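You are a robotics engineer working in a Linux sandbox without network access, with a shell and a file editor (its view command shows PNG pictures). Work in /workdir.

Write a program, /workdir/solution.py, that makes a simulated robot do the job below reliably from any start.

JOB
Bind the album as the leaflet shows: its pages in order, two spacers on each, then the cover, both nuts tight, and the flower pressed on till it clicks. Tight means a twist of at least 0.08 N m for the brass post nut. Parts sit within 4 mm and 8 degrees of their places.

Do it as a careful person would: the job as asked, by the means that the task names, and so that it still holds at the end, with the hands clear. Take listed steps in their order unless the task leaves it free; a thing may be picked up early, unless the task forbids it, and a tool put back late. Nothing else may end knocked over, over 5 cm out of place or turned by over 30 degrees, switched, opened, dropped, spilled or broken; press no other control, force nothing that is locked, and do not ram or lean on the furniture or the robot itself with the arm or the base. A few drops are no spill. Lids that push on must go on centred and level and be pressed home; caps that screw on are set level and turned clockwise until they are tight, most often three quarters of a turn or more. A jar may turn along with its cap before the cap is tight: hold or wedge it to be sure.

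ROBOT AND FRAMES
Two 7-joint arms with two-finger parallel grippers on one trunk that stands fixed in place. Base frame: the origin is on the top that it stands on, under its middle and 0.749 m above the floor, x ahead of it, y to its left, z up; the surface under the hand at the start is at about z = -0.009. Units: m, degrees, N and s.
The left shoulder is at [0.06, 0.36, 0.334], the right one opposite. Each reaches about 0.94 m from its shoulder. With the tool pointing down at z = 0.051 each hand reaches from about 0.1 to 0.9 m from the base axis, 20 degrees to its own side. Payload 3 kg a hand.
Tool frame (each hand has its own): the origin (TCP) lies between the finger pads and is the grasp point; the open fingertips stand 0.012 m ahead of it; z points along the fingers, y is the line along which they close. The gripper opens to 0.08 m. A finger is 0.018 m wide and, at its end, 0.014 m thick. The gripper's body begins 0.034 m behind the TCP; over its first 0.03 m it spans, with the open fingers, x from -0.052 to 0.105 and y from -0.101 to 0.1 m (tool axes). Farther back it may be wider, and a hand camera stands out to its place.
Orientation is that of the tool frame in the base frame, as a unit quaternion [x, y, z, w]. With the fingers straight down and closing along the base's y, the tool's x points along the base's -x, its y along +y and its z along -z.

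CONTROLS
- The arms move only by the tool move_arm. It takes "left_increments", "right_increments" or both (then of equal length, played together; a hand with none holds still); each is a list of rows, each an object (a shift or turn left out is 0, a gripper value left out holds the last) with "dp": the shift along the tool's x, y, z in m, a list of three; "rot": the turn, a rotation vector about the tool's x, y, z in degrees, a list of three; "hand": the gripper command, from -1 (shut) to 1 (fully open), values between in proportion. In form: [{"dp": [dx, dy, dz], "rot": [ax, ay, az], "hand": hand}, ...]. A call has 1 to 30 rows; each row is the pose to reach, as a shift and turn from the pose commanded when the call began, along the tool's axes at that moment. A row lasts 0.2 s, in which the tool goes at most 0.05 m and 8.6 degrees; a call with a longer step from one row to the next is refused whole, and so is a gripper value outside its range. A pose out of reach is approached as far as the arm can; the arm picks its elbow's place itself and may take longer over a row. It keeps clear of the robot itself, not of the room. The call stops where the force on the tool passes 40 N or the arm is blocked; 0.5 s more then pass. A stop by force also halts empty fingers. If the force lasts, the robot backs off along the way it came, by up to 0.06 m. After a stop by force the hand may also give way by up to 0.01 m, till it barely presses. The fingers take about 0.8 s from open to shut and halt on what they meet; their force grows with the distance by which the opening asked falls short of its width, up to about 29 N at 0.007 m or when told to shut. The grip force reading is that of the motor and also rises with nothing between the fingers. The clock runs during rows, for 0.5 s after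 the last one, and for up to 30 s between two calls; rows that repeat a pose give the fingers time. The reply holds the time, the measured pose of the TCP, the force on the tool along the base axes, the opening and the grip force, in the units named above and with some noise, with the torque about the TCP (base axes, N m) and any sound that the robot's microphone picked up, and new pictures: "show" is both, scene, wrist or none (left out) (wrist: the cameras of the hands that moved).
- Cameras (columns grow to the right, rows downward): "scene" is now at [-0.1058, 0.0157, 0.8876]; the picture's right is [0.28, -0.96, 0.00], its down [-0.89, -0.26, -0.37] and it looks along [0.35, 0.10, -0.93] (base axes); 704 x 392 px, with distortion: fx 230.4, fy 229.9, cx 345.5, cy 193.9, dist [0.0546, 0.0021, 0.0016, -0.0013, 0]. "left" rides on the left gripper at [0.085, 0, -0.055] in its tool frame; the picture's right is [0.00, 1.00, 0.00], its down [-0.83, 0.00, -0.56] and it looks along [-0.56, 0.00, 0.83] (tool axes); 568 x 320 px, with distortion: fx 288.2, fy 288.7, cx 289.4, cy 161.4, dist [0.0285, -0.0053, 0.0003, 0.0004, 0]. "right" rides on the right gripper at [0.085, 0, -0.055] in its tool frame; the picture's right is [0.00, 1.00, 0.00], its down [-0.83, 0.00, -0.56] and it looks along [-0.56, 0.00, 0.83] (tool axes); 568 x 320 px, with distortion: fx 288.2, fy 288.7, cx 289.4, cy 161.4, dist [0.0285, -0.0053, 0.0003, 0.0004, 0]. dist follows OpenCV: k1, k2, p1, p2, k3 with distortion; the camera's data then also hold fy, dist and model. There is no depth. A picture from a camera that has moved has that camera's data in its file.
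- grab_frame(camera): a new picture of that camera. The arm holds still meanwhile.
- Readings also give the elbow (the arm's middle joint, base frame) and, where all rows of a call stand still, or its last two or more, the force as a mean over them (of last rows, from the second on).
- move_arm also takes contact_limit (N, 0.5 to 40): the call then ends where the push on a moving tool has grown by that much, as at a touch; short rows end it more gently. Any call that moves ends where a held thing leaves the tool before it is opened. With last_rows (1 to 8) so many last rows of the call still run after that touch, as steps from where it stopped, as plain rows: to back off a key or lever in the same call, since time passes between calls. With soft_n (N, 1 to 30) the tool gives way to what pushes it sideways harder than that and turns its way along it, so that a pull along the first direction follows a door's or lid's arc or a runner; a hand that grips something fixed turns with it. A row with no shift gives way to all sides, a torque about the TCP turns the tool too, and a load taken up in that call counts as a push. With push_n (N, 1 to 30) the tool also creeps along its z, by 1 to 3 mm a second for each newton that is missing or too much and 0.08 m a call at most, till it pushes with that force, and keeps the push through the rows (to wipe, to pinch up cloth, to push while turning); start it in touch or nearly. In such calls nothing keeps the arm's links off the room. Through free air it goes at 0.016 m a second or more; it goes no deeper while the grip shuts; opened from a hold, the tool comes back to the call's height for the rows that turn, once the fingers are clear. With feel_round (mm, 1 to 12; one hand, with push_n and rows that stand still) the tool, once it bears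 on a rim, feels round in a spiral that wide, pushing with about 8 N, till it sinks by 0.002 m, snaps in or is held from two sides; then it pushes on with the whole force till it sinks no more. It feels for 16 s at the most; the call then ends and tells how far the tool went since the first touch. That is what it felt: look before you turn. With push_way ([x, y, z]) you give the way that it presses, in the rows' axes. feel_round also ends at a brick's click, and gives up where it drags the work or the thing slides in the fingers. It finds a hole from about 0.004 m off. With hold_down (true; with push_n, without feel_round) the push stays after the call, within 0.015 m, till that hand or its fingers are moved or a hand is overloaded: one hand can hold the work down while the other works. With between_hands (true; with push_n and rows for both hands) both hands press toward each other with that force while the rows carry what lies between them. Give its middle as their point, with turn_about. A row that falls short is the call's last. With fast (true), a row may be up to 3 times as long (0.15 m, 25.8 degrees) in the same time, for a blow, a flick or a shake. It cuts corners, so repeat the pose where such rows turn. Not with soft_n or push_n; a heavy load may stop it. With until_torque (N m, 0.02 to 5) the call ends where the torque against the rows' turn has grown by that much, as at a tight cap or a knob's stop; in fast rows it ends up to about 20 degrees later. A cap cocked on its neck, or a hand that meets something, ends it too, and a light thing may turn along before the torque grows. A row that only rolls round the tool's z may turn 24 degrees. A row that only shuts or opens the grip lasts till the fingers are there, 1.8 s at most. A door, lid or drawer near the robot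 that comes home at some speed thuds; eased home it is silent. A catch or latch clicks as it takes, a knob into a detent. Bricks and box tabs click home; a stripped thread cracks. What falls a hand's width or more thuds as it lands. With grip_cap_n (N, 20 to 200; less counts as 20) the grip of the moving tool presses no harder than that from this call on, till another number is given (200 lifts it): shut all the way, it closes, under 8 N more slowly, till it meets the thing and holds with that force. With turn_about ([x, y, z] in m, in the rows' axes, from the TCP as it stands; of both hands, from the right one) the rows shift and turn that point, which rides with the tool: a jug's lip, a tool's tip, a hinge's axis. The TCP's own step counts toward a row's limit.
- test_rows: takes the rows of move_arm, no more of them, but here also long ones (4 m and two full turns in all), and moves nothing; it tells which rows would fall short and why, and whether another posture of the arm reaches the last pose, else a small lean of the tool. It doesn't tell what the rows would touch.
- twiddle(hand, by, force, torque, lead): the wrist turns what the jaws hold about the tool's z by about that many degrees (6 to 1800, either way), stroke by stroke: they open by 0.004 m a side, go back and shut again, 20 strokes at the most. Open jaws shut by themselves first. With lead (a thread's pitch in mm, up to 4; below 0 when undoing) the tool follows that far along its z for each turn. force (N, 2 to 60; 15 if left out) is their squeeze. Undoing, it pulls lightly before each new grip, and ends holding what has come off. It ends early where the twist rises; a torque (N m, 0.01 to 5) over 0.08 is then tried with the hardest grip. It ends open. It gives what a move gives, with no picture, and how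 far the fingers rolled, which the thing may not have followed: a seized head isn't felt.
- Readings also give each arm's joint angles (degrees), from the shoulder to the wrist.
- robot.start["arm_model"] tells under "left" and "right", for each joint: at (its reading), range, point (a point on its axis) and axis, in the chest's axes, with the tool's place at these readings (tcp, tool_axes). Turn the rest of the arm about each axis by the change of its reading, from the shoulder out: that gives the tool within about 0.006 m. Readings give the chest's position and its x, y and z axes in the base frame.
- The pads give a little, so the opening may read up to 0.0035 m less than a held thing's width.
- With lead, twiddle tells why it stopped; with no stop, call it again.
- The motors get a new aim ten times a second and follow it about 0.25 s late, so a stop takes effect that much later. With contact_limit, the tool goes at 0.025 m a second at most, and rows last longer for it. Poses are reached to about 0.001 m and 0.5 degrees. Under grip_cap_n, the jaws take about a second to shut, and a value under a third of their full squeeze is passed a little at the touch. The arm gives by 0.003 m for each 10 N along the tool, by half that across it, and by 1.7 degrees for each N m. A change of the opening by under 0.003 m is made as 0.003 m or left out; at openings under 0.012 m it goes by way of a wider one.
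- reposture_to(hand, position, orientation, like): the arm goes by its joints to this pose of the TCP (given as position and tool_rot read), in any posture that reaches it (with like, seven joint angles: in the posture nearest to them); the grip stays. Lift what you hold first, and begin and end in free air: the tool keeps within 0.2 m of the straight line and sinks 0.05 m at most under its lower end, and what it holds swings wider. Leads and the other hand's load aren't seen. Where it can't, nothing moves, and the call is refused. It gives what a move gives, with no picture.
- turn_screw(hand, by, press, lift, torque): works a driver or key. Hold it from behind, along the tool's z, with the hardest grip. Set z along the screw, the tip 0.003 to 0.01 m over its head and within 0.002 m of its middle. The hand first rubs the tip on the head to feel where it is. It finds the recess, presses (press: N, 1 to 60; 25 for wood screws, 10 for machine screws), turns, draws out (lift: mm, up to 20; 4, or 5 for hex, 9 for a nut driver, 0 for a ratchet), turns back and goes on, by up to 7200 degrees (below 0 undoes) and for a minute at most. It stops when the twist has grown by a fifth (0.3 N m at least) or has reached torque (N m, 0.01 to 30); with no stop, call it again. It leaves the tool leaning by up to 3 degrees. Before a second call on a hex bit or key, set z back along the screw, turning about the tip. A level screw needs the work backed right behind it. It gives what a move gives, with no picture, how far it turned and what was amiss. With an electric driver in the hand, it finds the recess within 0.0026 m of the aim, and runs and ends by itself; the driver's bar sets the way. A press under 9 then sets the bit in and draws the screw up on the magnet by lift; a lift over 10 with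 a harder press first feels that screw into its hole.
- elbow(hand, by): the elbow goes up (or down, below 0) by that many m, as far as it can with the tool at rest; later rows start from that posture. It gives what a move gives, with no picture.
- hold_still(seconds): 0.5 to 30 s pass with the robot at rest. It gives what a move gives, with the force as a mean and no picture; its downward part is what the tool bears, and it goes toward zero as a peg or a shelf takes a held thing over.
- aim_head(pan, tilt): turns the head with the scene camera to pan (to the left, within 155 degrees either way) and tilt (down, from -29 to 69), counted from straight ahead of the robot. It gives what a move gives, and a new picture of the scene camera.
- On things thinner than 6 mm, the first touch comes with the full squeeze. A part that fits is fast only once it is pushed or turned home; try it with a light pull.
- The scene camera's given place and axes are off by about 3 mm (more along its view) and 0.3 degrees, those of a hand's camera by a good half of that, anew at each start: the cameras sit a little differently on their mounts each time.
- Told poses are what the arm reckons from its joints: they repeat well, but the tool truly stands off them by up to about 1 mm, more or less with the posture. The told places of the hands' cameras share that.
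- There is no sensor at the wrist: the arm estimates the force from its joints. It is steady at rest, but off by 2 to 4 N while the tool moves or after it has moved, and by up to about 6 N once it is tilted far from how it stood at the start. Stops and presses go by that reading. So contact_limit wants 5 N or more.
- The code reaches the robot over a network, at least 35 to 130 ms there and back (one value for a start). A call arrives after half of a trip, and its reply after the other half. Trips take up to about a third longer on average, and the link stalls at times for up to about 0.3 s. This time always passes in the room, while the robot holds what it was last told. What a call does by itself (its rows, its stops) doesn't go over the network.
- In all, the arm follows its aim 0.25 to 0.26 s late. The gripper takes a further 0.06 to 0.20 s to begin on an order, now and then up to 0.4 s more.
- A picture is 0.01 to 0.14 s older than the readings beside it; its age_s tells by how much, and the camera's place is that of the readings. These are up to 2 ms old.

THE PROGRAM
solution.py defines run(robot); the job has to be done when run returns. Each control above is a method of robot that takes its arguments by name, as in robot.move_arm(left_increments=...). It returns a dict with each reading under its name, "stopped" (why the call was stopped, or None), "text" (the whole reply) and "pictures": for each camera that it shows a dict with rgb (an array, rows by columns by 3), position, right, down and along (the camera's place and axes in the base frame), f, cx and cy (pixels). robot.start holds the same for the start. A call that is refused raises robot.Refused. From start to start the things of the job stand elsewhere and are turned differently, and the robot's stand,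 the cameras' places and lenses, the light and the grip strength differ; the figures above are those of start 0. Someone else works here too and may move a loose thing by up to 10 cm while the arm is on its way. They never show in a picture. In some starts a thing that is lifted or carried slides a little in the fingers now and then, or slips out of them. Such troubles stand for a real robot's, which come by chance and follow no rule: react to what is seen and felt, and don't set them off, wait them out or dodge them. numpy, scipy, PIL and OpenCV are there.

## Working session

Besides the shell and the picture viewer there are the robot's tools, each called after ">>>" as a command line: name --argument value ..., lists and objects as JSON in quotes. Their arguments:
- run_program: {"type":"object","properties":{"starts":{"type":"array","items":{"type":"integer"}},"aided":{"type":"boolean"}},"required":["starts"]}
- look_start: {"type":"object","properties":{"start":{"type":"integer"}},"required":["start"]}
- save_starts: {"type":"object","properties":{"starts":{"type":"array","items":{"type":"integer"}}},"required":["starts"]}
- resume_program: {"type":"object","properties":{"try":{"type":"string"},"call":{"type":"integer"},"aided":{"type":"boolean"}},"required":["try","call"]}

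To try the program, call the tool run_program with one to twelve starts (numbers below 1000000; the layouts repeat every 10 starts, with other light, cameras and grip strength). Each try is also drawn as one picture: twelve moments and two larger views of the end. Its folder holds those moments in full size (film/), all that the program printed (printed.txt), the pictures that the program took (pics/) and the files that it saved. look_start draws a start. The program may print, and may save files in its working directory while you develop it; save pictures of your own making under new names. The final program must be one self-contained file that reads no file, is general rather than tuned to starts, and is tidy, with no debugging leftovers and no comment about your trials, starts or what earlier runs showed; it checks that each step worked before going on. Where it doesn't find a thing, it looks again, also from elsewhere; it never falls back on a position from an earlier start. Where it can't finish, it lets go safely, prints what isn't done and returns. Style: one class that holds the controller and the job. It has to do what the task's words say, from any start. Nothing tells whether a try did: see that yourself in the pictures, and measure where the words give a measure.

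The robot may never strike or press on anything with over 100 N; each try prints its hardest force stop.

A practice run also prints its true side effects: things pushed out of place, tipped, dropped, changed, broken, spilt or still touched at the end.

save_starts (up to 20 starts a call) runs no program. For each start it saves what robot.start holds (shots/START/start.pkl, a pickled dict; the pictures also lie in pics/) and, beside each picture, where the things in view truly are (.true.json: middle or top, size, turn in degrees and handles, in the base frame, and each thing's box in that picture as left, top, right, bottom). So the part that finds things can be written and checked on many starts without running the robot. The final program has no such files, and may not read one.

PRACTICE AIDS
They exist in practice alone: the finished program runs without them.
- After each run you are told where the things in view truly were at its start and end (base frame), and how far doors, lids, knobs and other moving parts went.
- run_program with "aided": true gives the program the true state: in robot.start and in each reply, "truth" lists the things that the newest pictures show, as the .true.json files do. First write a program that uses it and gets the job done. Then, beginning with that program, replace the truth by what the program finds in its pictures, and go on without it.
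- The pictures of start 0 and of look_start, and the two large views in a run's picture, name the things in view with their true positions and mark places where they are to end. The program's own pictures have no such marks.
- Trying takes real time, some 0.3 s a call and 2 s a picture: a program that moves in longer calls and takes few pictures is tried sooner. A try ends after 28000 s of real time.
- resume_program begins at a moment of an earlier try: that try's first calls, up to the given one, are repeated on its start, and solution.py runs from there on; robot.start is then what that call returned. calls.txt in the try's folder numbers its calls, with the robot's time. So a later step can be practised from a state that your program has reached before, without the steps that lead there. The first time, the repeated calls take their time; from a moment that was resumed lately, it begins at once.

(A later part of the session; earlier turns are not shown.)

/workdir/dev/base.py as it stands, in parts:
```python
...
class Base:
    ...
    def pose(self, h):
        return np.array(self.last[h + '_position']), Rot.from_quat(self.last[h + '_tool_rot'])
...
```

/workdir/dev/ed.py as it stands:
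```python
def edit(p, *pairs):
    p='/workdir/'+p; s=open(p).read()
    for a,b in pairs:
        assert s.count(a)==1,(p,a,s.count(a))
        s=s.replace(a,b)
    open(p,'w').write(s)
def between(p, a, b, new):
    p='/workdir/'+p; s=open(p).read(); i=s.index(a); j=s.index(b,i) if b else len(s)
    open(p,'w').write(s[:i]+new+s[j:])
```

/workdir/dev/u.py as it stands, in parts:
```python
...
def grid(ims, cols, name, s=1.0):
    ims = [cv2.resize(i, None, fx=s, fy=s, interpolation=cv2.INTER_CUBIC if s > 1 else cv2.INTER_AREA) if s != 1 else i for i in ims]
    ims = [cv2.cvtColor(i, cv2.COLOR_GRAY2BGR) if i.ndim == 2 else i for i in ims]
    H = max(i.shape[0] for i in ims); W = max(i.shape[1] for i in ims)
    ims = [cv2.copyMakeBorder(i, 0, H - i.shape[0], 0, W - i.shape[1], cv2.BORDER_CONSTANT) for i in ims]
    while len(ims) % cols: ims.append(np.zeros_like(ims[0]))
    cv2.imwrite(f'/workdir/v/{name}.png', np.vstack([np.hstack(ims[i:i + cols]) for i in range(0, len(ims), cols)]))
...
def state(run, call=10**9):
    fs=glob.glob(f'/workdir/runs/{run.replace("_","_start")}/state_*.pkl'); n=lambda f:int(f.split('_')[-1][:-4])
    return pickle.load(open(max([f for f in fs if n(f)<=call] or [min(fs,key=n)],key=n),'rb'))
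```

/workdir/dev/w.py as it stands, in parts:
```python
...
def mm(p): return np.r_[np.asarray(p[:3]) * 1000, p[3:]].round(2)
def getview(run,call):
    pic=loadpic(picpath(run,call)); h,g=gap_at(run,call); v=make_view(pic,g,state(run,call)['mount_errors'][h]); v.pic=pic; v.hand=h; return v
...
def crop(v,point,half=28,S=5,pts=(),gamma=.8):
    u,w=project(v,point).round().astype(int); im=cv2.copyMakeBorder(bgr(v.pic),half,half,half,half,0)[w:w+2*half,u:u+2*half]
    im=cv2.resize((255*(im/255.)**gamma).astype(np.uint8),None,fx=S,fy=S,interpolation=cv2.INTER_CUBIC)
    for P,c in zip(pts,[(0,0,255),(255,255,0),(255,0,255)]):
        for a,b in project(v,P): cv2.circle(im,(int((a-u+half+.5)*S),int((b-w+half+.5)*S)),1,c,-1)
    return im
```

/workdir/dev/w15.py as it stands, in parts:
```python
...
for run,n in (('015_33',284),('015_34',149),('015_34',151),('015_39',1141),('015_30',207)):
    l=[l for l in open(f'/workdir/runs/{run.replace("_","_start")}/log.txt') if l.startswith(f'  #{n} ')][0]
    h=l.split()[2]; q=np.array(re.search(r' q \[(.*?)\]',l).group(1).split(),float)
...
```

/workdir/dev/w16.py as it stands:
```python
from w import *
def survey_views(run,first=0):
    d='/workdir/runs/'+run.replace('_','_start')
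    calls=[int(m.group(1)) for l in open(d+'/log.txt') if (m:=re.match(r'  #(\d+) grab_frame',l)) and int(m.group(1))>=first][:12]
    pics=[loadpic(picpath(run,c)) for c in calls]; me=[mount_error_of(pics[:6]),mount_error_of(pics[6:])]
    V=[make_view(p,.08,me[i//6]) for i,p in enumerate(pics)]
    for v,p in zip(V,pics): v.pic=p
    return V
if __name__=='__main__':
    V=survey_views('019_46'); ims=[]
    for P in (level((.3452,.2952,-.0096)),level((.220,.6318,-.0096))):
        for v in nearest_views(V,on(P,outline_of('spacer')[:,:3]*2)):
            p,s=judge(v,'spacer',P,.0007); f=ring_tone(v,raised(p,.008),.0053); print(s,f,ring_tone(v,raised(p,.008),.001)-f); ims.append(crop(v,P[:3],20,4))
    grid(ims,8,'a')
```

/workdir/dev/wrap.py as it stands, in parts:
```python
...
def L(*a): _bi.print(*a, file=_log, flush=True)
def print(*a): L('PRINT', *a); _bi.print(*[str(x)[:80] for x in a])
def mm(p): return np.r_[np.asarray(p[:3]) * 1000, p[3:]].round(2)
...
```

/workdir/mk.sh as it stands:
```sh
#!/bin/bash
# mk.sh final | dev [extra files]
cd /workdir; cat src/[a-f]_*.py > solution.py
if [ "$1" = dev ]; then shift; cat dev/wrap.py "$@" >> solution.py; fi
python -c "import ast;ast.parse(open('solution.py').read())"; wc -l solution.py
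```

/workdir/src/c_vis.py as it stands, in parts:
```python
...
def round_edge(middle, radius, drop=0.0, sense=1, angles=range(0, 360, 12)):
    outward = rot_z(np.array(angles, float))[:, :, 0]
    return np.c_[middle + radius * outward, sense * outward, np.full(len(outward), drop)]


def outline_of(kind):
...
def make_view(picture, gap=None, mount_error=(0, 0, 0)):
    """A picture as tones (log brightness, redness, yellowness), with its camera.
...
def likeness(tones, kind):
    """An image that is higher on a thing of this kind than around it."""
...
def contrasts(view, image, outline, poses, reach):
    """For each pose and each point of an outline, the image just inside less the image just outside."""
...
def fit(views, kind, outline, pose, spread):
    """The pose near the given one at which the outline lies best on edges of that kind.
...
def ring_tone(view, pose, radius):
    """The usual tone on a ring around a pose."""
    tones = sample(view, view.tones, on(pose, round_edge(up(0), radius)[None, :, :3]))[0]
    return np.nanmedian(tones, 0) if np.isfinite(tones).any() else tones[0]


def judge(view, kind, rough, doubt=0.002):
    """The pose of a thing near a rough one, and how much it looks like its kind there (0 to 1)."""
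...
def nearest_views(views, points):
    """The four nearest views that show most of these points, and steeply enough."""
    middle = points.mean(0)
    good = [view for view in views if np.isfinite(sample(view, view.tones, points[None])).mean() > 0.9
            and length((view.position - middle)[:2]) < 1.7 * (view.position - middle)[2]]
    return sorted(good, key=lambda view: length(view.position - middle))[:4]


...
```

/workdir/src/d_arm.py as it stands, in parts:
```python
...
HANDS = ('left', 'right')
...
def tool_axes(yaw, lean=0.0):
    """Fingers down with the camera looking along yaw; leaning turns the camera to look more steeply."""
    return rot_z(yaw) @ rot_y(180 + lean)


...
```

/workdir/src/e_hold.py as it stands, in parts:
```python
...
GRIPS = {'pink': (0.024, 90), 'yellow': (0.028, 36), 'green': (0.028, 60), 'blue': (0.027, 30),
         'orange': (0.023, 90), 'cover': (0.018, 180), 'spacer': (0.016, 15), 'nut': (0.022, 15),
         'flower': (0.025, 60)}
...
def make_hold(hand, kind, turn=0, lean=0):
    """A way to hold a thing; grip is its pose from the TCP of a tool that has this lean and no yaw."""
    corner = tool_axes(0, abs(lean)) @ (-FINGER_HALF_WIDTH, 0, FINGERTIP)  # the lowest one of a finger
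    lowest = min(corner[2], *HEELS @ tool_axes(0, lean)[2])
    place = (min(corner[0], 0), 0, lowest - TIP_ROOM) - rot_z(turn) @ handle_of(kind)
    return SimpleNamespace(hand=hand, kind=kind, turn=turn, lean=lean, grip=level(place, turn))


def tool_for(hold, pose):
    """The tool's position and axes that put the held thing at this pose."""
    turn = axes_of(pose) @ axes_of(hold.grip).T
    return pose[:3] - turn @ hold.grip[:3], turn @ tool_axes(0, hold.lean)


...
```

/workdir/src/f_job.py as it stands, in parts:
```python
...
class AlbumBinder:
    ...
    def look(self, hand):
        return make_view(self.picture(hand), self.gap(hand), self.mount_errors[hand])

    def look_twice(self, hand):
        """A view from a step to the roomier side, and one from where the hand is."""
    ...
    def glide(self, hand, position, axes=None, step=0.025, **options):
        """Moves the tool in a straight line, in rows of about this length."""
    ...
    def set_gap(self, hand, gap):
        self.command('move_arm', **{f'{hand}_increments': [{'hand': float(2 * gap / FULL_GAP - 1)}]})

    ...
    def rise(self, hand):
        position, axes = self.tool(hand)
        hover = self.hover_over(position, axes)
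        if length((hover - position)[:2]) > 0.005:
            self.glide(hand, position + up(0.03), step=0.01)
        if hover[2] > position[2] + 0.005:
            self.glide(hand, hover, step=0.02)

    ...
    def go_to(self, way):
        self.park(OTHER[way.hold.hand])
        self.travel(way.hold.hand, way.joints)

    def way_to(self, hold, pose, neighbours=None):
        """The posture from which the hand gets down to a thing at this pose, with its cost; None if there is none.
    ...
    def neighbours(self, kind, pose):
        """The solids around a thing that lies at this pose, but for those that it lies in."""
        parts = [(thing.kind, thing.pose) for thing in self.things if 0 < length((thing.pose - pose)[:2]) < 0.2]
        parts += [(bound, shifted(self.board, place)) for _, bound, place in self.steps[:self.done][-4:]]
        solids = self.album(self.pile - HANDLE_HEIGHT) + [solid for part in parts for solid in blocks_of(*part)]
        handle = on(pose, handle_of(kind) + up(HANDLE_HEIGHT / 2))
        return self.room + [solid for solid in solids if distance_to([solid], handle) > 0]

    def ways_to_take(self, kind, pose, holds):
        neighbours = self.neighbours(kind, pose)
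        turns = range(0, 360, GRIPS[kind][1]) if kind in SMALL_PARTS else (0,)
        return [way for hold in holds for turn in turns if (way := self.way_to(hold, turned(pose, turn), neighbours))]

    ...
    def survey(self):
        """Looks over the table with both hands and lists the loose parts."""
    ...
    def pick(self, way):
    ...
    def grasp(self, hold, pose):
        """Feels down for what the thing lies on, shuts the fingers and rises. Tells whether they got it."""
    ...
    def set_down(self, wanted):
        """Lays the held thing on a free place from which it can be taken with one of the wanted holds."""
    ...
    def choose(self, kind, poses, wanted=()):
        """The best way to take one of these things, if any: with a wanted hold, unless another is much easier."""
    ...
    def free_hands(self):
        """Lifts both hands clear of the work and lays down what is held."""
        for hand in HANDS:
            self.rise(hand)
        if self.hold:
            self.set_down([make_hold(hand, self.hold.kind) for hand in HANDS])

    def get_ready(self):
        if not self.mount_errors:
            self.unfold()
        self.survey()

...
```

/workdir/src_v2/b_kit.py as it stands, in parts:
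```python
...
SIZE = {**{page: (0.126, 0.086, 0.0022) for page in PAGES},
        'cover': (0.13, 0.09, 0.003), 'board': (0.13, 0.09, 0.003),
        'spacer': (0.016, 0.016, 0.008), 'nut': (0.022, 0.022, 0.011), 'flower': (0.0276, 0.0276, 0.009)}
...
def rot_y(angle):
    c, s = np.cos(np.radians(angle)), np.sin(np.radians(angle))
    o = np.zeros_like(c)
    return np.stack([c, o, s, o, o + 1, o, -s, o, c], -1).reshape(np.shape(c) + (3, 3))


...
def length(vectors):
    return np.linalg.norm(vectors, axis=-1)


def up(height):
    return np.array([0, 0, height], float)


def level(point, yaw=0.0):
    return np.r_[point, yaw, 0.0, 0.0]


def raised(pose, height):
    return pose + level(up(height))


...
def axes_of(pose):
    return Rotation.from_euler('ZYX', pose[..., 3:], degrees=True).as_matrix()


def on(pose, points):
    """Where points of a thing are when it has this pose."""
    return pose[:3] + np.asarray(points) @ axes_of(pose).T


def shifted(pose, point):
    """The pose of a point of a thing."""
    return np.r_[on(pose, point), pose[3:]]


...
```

```bash
cd /workdir; cp -r src src_v3; cat > dev/x1.py <<'EOF'
def blind_pick(d, kind, pose, lean):
    ways = [w for h in HANDS if (w := d.way_to(make_hold(h, kind, 0, lean), pose, d.neighbours(kind, pose)))]
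    way = min(ways, key=d.effort); hand = way.hold.hand
    d.go_to(way); d.things = [t for t in d.things if length((t.pose - pose)[:2]) > 0]
    d.set_gap(hand, 0.042); d.look_twice(hand)
    d.glide(hand, *tool_for(way.hold, shifted(pose, up(0.03)))); d.look(hand)
    return way
def tip(d, first):
    h = d.hold
    mid = on(h.grip, up(SIZE[h.kind][2 if first else 0] / 2)) @ tool_axes(0, h.lean) @ tool_axes(0, 52).T
    d.hold = make_hold(h.hand, h.kind, 0, 52); d.hold.grip[0] = mid[0]
    g = GRIPS[h.kind]
    d.set_down([make_hold(x, h.kind) for x in HANDS]); d.look(h.hand)
    return d.things[-1]
def experiment(d):
    d.get_ready()
    for kind, turns in (('flower', 2), ('nut', 2), ('nut', 1), ('spacer', 1), ('spacer', 1), ('spacer', 1)):
      try:
        poses = [t.pose for t in d.things if t.kind == kind and not hasattr(t, 'done')]
        ways = [w for p in poses for w in d.ways_to_take(kind, p, [make_hold(h, kind, 0, -30) for h in HANDS])]
        if not ways:
            d.pick(d.choose(kind, poses)); wanted = [make_hold(h, kind, 0, -30) for h in HANDS]; d.set_down(wanted)
            ways = d.ways_to_take(kind, d.things[-1].pose, wanted)
        d.pick(min(ways, key=d.effort)); t = tip(d, True); t.done = 1
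        L('RESULT edge', kind, mm(t.pose), d.robot.n)
        way = blind_pick(d, kind, t.pose, 0)
        if turns == 1: d.things.append(t); d.rise(way.hold.hand); continue
        if not d.grasp(way.hold, way.pose): L('RESULT nograsp'); d.things.append(t); continue
        t = tip(d, False); t.done = 1
        L('RESULT over', kind, mm(t.pose), d.robot.n)
        way = blind_pick(d, kind, t.pose, 0); d.things.append(t); d.rise(way.hold.hand)
      except (RuntimeError, ValueError) as e: L('RESULT', kind, e); d.free_hands()
    L('RESULT survey', d.robot.n); d.clear_album = lambda: [L('    thing', t.kind, mm(t.pose), '%.2f' % t.score) for t in d.things]
    d.survey()
EOF
./mk.sh dev dev/x1.py
```

```text
1494 solution.py
```

>>> run_program --starts '[57,56]' --aided true

```text
start 57: the program ran to its end; ended at 442 s after 255 calls; force stops 0; side effects: none; picture: runs/023_start57/film.png
truly, at the start (base frame, m): pink album page middle [0.447, 0.544, -0.004], turned -55.0 degrees; yellow album page middle [0.24, 0.325, -0.004], turned -170.0 degrees; green album page middle [0.412, -0.256, -0.004], turned -158.0 degrees; brown spacer middle [0.44, 0.123, -0.005], turned -132.0 degrees; brown spacer middle [0.088, -0.187, -0.005], turned 95.0 degrees; orange album page middle [0.185, 0.151, -0.004], turned 105.0 degrees; teal front cover middle [0.371, -0.011, -0.003], turned -95.0 degrees; brass post nut middle [0.274, -0.039, -0.003], turned -18.0 degrees; brass post nut middle [0.255, -0.101, -0.003], turned -100.0 degrees; white flower middle [0.182, 0.047, -0.004], turned 36.0 degrees; album leaflet middle [0.591, 0.193, 0.124], turned -84.0 degrees; teal back board middle [0.326, 0.149, 0.028], turned -87.0 degrees
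truly, at the end (base frame, m): pink album page middle [0.447, 0.544, -0.004], turned -55.0 degrees; brown spacer middle [0.427, 0.205, -0.005], turned 129.0 degrees; yellow album page middle [0.24, 0.325, -0.004], turned -170.0 degrees; green album page middle [0.412, -0.256, -0.004], turned -158.0 degrees; blue album page middle [0.162, 0.476, -0.004], turned 18.0 degrees; orange album page middle [0.185, 0.151, -0.004], turned 105.0 degrees; teal front cover middle [0.371, -0.011, -0.003], turned -95.0 degrees; brass post nut middle [0.248, -0.028, 0.002], turned -150.0 degrees; brass post nut middle [0.22, -0.149, -0.003], turned 165.0 degrees; white flower middle [0.263, 0.0, -0.004], turned 32.0 degrees; white glazed frame middle [0.367, -0.562, -0.003], turned -86.0 degrees; teal shadow case middle [0.383, -0.819, 0.021], turned -87.0 degrees; oak ink caddy middle [0.174, 0.887, 0.002], turned -87.0 degrees

start 56: the program ran to its end; ended at 503 s after 307 calls; force stops 0; side effects: none; picture: runs/023_start56/film.png
truly, at the start (base frame, m): pink album page middle [0.414, 0.601, -0.001], turned -153.0 degrees; brown spacer middle [0.384, 0.331, -0.002], turned -46.0 degrees; brown spacer middle [0.344, 0.124, -0.002], turned -153.0 degrees; green album page middle [0.421, -0.052, -0.001], turned 177.0 degrees; brown spacer middle [0.345, 0.296, -0.002], turned 135.0 degrees; blue album page middle [0.277, 0.776, -0.001], turned -113.0 degrees; brown spacer middle [0.447, 0.43, -0.002], turned 45.0 degrees; orange album page middle [0.207, 0.606, -0.001], turned 3.0 degrees; teal front cover middle [0.429, 0.228, 0.0], turned -87.0 degrees; brass post nut middle [0.162, 0.004, 0.0], turned 67.0 degrees; brass post nut middle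 [0.561, 0.127, 0.0], turned 37.0 degrees; white flower middle [0.392, 0.094, -0.001], turned 15.0 degrees; teal back board middle [0.366, 0.434, 0.031], turned -92.0 degrees; album leaflet middle [0.601, 0.463, 0.127], turned -92.0 degrees; brass corner cap middle [0.432, -0.126, 0.0], turned -92.0 degrees
truly, at the end (base frame, m):
```

```bash
cd /workdir; for r in 57 56; do grep -E "^RESULT|Traceback|Error" runs/023_start$r/log.txt | sed 's/  */ /g'; tail -22 runs/023_start$r/log.txt | grep -E "nut|flower|spacer" | sed 's/  */ /g; s/ 0\. 0\.//; s/thing//' | xargs; done; cd dev; cat > w18.py <<'EOF'
from w16 import *
ims=[]
for run in ('023_57','023_56'):
    log=open(f'/workdir/runs/{run.replace("_","_start")}/log.txt').read()
    grabs=[int(x) for x in re.findall(r'#(\d+) grab_frame',log)]
    for what,kind,p,n in re.findall(r'RESULT (edge|over) (\w+) \[(.*?)\] (\d+)',log):
        P=np.array(p.split(),float)[:3]/1000
        for c in [g for g in grabs if g>=int(n)][:3:2]:
            im=crop(getview(run,c),P+up(.006),40,2); cv2.putText(im,f'{what} {c}',(2,12),0,.45,(255,255,255),1); ims.append(im)
grid(ims,8,'a')
EOF
OMP_NUM_THREADS=1 python3 w18.py
```

```text
RESULT flower the flower is no longer where it was
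RESULT edge nut [ 225. -150.84 -9.19 45. 0. 0. ] 64
RESULT over nut [ 225. -150.84 -9.1 330. 0. 0. ] 90
RESULT edge nut [250. -25.84 -9.09 300. 0. 0. ] 119
RESULT edge spacer [ 500. -125.84 -9.14 300. 0. 0. ] 151
RESULT edge spacer [ 350. -150.84 -9.09 0. 0. 0. ] 182
RESULT edge spacer [200. -75.84 -9.09 75. 0. 0. ] 213
RESULT survey 225
spacer [426.18 204.1 -9.09 0. ] 1.00 spacer [204.5 -61.86 -9.09 0. ] 1.00 spacer [128.08 -23.08 -9.09 0. ] 1.00 flower [261.44 -1.73 -9.09 2.43 ] 1.00 spacer [ 296.35 -234.48 -9.09 0. ] 1.00 spacer [107.17 -65.87 -9.09 0. ] 1.00 spacer [ 508.14 -145.02 -9.09 0. ] 1.00 spacer [438.06 121.44 -9.09 0. ] 1.00 spacer [ 86.85 -187.81 -9.09 0. ] 1.00 spacer [ 75.88 188.87 -9.09 0. ] 1.00 spacer [ 349.47 -151.66 -9.09 0. ] 0.96 nut [162.38 153.75 -9.09 0. ] 0.79 nut [168.56 92.16 -9.09 0. ] 0.76
RESULT edge flower [425. 84.39 -6.26 300. 0. 0. ] 75
RESULT over flower [425. 84.39 -6.22 300. 0. 0. ] 97
RESULT edge nut [525. 84.39 -6.21 120. 0. 0. ] 128
RESULT over nut [525. 84.39 -6.2 120. 0. 0. ] 152
RESULT edge nut [175. 34.39 -6.15 45. 0. 0. ] 181
RESULT edge spacer [275. 34.39 -6.09 45. 0. 0. ] 210
RESULT edge spacer [225. 159.39 -6.09 15. 0. 0. ] 239
RESULT edge spacer [375. 709.39 -6.09 45. 0. 0. ] 269
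RESULT survey 278
spacer [285.29 48.9 -6.09 0. ] 1.00 spacer [298.21 93.21 -6.09 0. ] 1.00 spacer [382.5 331. -6.09 0. ] 1.00 spacer [343.33 295.92 -6.09 0. ] 1.00 spacer [242.41 162.32 -6.09 0. ] 1.00 spacer [294.59 293.01 -6.09 0. ] 1.00 spacer [229.88 322.92 -6.09 0. ] 1.00 spacer [386.59 717.7 -6.09 0. ] 1.00 spacer [302.32 526.6 -6.09 0. ] 1.00 spacer [136.19 280.16 -6.09 0. ] 1.00 nut [165.89 429.05 -6.09 0. ] 0.85 nut [179.66 512.24 -6.09 0. ] 0.75Traceback (most recent call last):
  File "/workdir/dev/w18.py", line 9, in <module>
    im=crop(getview(run,c),P+up(.006),40,2); cv2.putText(im,f'{what} {c}',(2,12),0,.45,(255,255,255),1); ims.append(im)
            ~~~~~~~^^^^^^^
  File "/workdir/dev/w.py", line 7, in getview
    pic=loadpic(picpath(run,call)); h,g=gap_at(run,call); v=make_view(pic,g,state(run,call)['mount_errors'][h]); v.pic=pic; v.hand=h; return v
                                                                            ~~~~~^^^^^^^^^^
  File "/workdir/dev/u.py", line 52, in state
    return pickle.load(open(max([f for f in fs if n(f)<=call] or [min(fs,key=n)],key=n),'rb'))
                                                                  ~~~^^^^^^^^^^
ValueError: min() iterable argument is empty
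```

View /workdir/v/a.png

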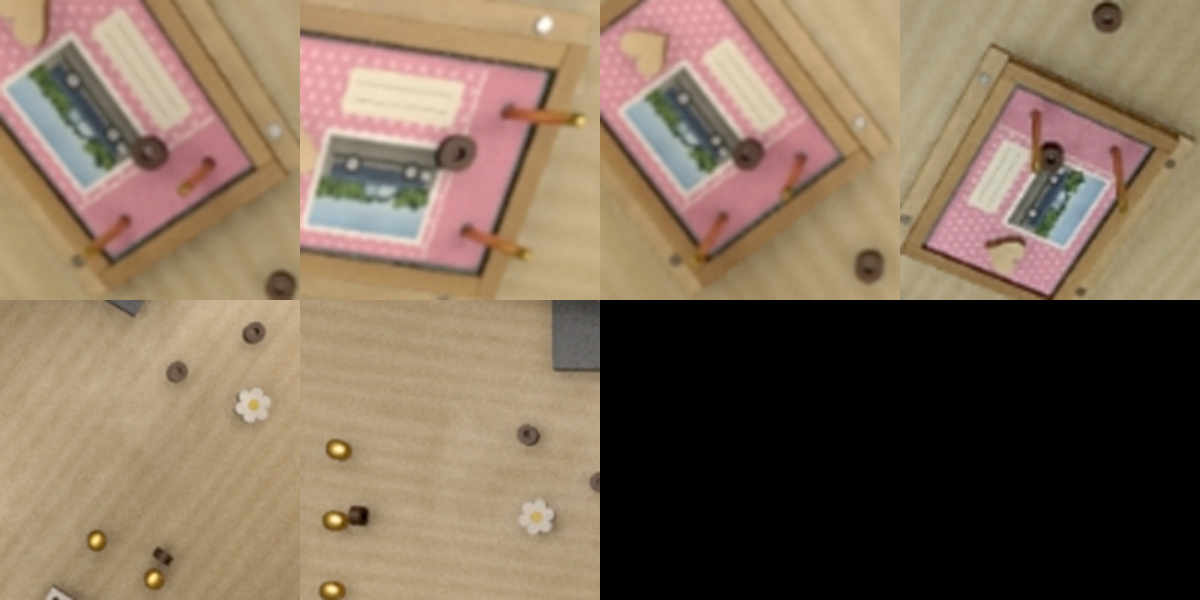

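```bash
cd /workdir/dev; python3 - <<'EOF'
from ed import edit
edit('w.py',("v=make_view(pic,g,state(run,call)['mount_errors'][h])","v=make_view(pic,g,mount(run)[h])"),
("def getview(","""def mount(run):
    l=[l for l in open(f'/workdir/runs/{run.replace("_","_start")}/log.txt') if l.startswith('SURVEY cpu')][0]
    return {k:v/1000 for k,v in eval(l[l.index('{'):],{'array':np.array}).items()}
def getview("""))
EOF
OMP_NUM_THREADS=1 python3 w18.py
```

```text
Traceback (most recent call last):
  File "<stdin>", line 2, in <module>
  File "/workdir/dev/ed.py", line 2, in edit
    p='/workdir/'+p; s=open(p).read()
                       ~~~~^^^
FileNotFoundError: [Errno 2] No such file or directory: '/workdir/w.py'
Traceback (most recent call last):
  File "/workdir/dev/w18.py", line 9, in <module>
    im=crop(getview(run,c),P+up(.006),40,2); cv2.putText(im,f'{what} {c}',(2,12),0,.45,(255,255,255),1); ims.append(im)
            ~~~~~~~^^^^^^^
  File "/workdir/dev/w.py", line 7, in getview
    pic=loadpic(picpath(run,call)); h,g=gap_at(run,call); v=make_view(pic,g,state(run,call)['mount_errors'][h]); v.pic=pic; v.hand=h; return v
                                                                            ~~~~~^^^^^^^^^^
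  File "/workdir/dev/u.py", line 52, in state
    return pickle.load(open(max([f for f in fs if n(f)<=call] or [min(fs,key=n)],key=n),'rb'))
                                                                  ~~~^^^^^^^^^^
ValueError: min() iterable argument is empty
```

View /workdir/v/a.png

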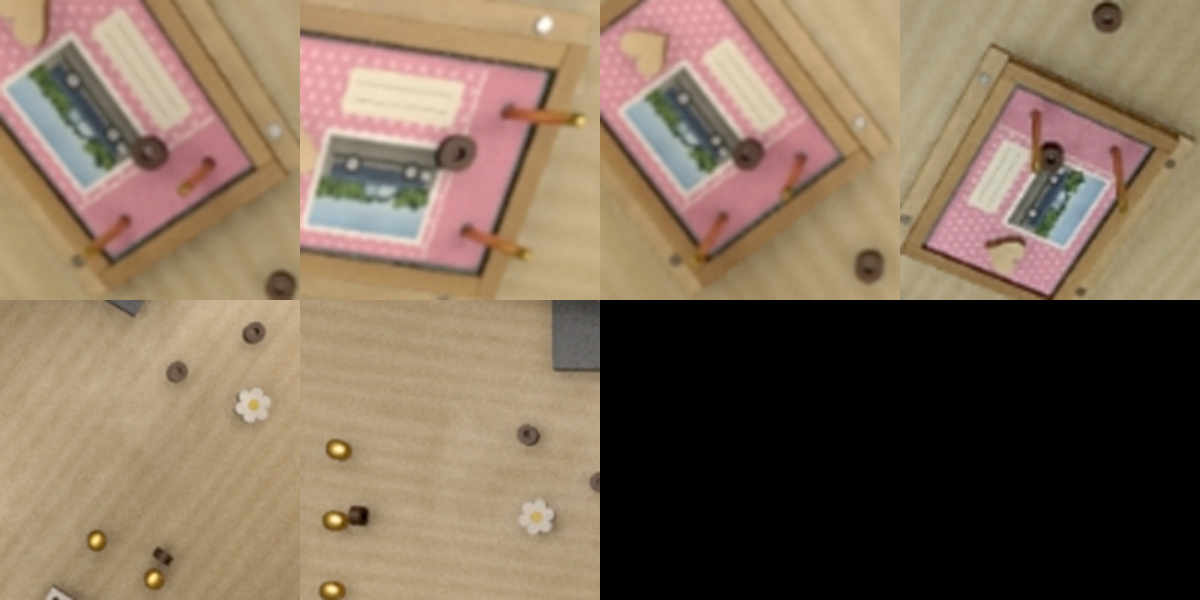

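```bash
cd /workdir/dev; python3 - <<'EOF'
from ed import edit
edit('dev/w.py',("v=make_view(pic,g,state(run,call)['mount_errors'][h])","v=make_view(pic,g,mount(run)[h])"),
("def getview(","""def mount(run):
    l=[l for l in open(f'/workdir/runs/{run.replace("_","_start")}/log.txt') if l.startswith('SURVEY cpu')][0]
    return {k:v/1000 for k,v in eval(l[l.index('{'):],{'array':np.array}).items()}
def getview("""))
EOF
OMP_NUM_THREADS=1 python3 w18.py && echo drawn
```

```text
drawn
```

View /workdir/v/a.png

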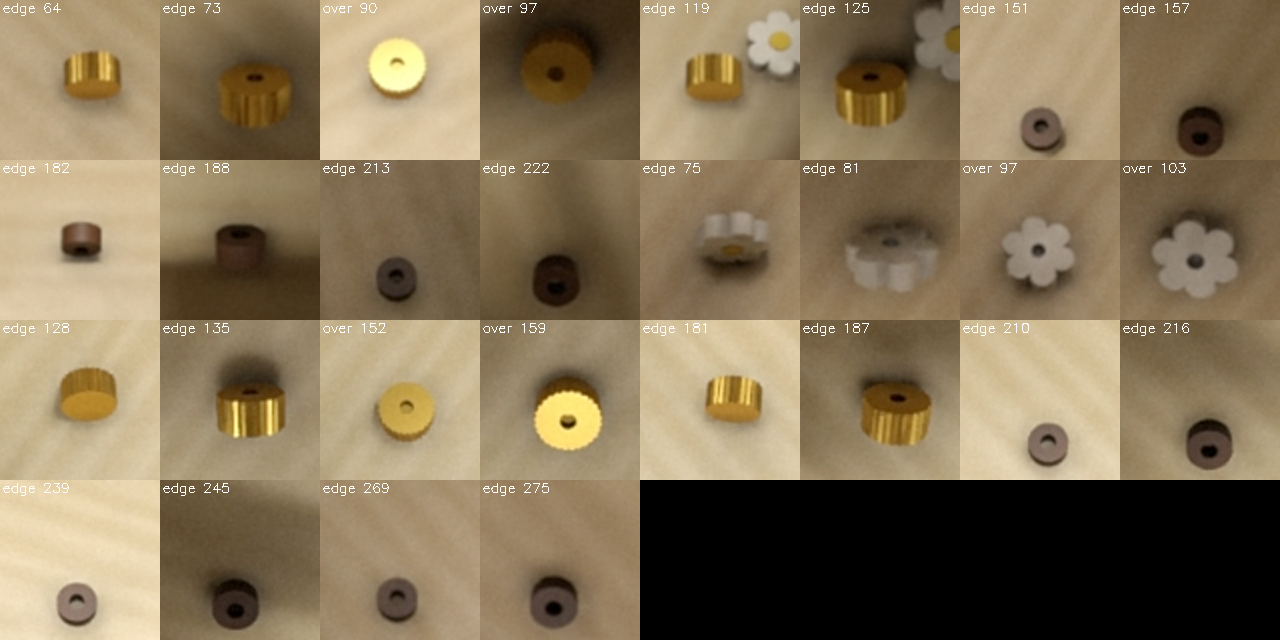

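```bash
cd /workdir/dev; cat > w19.py <<'EOF'
from w16 import *
def things(run,k=0):
    log=open(f'/workdir/runs/{run.replace("_","_start")}/log.txt').read().split('SURVEY cpu')[k+1]
    return [(kind,np.array(p.split(),float)/(1000,1000,1000,1,1,1)) for kind,p in re.findall(r'    thing ([a-z ]+) \[(.*?)\]',log)]
def edgewise(part,pose,view):
    wide,_,thick=SIZE[part]; ray=(view.position-pose[:3]-up(wide/2))@axes_of(pose); ray/=length(ray)
    radial=round_edge(up(0),1)[:,:3]@rot_y(90); axial=np.outer(-np.sign(ray[0]*(radial@ray)),(1,0,0))
    n=np.cross(ray,np.cross(radial+axial,ray))
    return np.c_[radial*wide/2+axial*thick/2+up(wide/2),n/length(n)[:,None],np.zeros(len(n))]
def strength(vs,part,outs,pose,px=1.0):
    out=[]
    for v,o in zip(vs,outs):
        s=contrasts(v,likeness(v.tones,part),o,pose[None],px*length(pose[:3]-v.position)/v.f)[0]; out.append(np.nanmean(np.tanh(2*s)))
    return np.mean(out)
def rep(V,part,P,tag):
    vs=nearest_views(V,on(P,outline_of(part)[:,:3]*2))
    p,s=fit(vs,part,outline_of(part),P,(.002,.002,0,10*(part=='flower'))); f=strength(vs,part,[outline_of(part)]*4,p); f2=np.nanmean(np.tanh(2*s))
    E=[]
    for yaw in range(0,180,30):
        q=level(p[:3],yaw); outs=[edgewise(part,q,v) for v in vs]; q,s=fit(vs,part,outs,q,(.002,.002,0,8)); E.append((strength(vs,part,outs,q),np.nanmean(np.tanh(2*s)),q[3]))
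    sp=[]
    for v in vs:
        q,_=judge(v,part,p,.0007); q=raised(q,SIZE[part][2]); sp.append((ring_tone(v,q,.001)-ring_tone(v,q,.33*SIZE[part][0]))[0])
    print(tag,part,len(vs),'flat %.2f %.2f edge %.2f %.2f @%d'%(f,f2,*max(E)),np.round(sp,2) if part!='spacer' else '',flush=True)
if __name__=='__main__':
    V=survey_views('023_57',226)
    for part,x,y,tag in (('nut',.248,-.028,'EDGE'),('nut',.220,-.149,'OVER'),('spacer',.3495,-.1517,'EDGE')): rep(V,part,level((x,y,-.0091)),tag)
    V=survey_views('023_56',279)
    for part,x,y,tag in (('nut',.175,.034,'EDGE'),('nut',.525,.084,'OVER'),('flower',.425,.084,'OVER')): rep(V,part,level((x,y,-.0061)),tag)
    rep(survey_views('022_51',507),'spacer',level((.270,-.606,-.0075)),'EDGE')
    for r in (50,51,52,53,54,55,58,59):
        V=survey_views(f'022_{r}'); T=things(f'022_{r}')
        for part,n in (('nut',2),('flower',r%2),('spacer',1)):
            for k,P in [t for t in T if t[0]==part][:n]: rep(V,k,P,r)
EOF
OMP_NUM_THREADS=1 python3 w19.py
```

```text
EDGE nut 4 flat 0.45 0.66 edge 0.67 0.86 @123 [-0.42 -0.49 -0.41 -0.26]
OVER nut 3 flat 0.53 0.82 edge 0.52 0.73 @61 [ 0.03 -0.33 -0.36]
EDGE spacer 4 flat 0.63 0.86 edge 0.92 0.98 @0 
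EDGE nut 4 flat 0.45 0.65 edge 0.73 0.88 @38 [-0.57 -0.66 -0.58 -0.62]
OVER nut 3 flat 0.71 0.91 edge 0.64 0.85 @14 [-0.44 -0.38 -0.68]
OVER flower 4 flat 0.40 0.60 edge 0.56 0.69 @138 [-0.23 -0.32 -0.2  -0.59]
EDGE spacer 3 flat 0.67 0.78 edge 0.89 0.96 @84 
50 nut 4 flat 0.71 0.88 edge 0.58 0.80 @56 [-0.    0.01 -0.01 -0.  ]
50 nut 3 flat 0.71 0.83 edge 0.56 0.74 @95 [-0.01  0.01 -0.01]
50 spacer 4 flat 0.94 0.99 edge 0.91 0.98 @-27 
51 nut 4 flat 0.66 0.87 edge 0.49 0.69 @93 [ 0.   -0.01 -0.01 -0.01]
51 nut 4 flat 0.69 0.90 edge 0.54 0.74 @151 [-0.02 -0.01  0.   -0.01]
51 flower 3 flat 0.72 0.88 edge 0.43 0.60 @90 [-0.17 -0.24 -0.25]
51 spacer 4 flat 0.94 0.99 edge 0.93 0.99 @192 
52 nut 4 flat 0.69 0.87 edge 0.59 0.81 @64 [-0.02 -0.   -0.01 -0.  ]
52 nut 3 flat 0.61 0.83 edge 0.56 0.78 @100 [ 0.02  0.   -0.01]
52 spacer 4 flat 0.87 0.96 edge 0.66 0.92 @10 
53 nut 4 flat 0.77 0.94 edge 0.63 0.85 @70 [ 0.01 -0.01 -0.01 -0.  ]
53 nut 3 flat 0.74 0.90 edge 0.64 0.84 @109 [-0.    0.   -0.01]
53 flower 3 flat 0.80 0.88 edge 0.47 0.64 @118 [-0.2  -0.25 -0.21]
53 spacer 4 flat 0.88 0.95 edge 0.73 0.86 @115 
54 nut 3 flat 0.70 0.90 edge 0.55 0.76 @151 [-0.01 -0.01  0.01]
54 nut 2 flat 0.63 0.87 edge 0.61 0.84 @66 [0.01 0.01]
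54 spacer 4 flat 0.89 0.96 edge 0.77 0.91 @45 
55 nut 4 flat 0.73 0.91 edge 0.58 0.81 @5 [-0.    0.    0.01 -0.01]
55 nut 2 flat 0.67 0.90 edge 0.59 0.76 @50 [-0.   -0.01]
55 flower 4 flat 0.86 0.96 edge 0.53 0.67 @-15 [-0.26 -0.26 -0.32 -0.29]
55 spacer 4 flat 0.94 0.99 edge 0.82 0.97 @0 
58 nut 3 flat 0.66 0.85 edge 0.52 0.78 @46 [-0.01 -0.    0.  ]
58 nut 2 flat 0.69 0.89 edge 0.61 0.81 @35 [ 0.01 -0.03]
58 spacer 4 flat 0.90 0.97 edge 0.74 0.90 @49 
59 nut 4 flat 0.75 0.92 edge 0.81 0.92 @173 [ 0.   -0.01 -0.02  0.03]
59 nut 4 flat 0.65 0.89 edge 0.57 0.77 @128 [-0.   -0.02  0.   -0.06]
59 flower 2 flat 0.84 0.94 edge 0.48 0.64 @53 [-0.2  -0.23]
59 spacer 4 flat 0.80 0.93 edge 0.62 0.87 @2 
```

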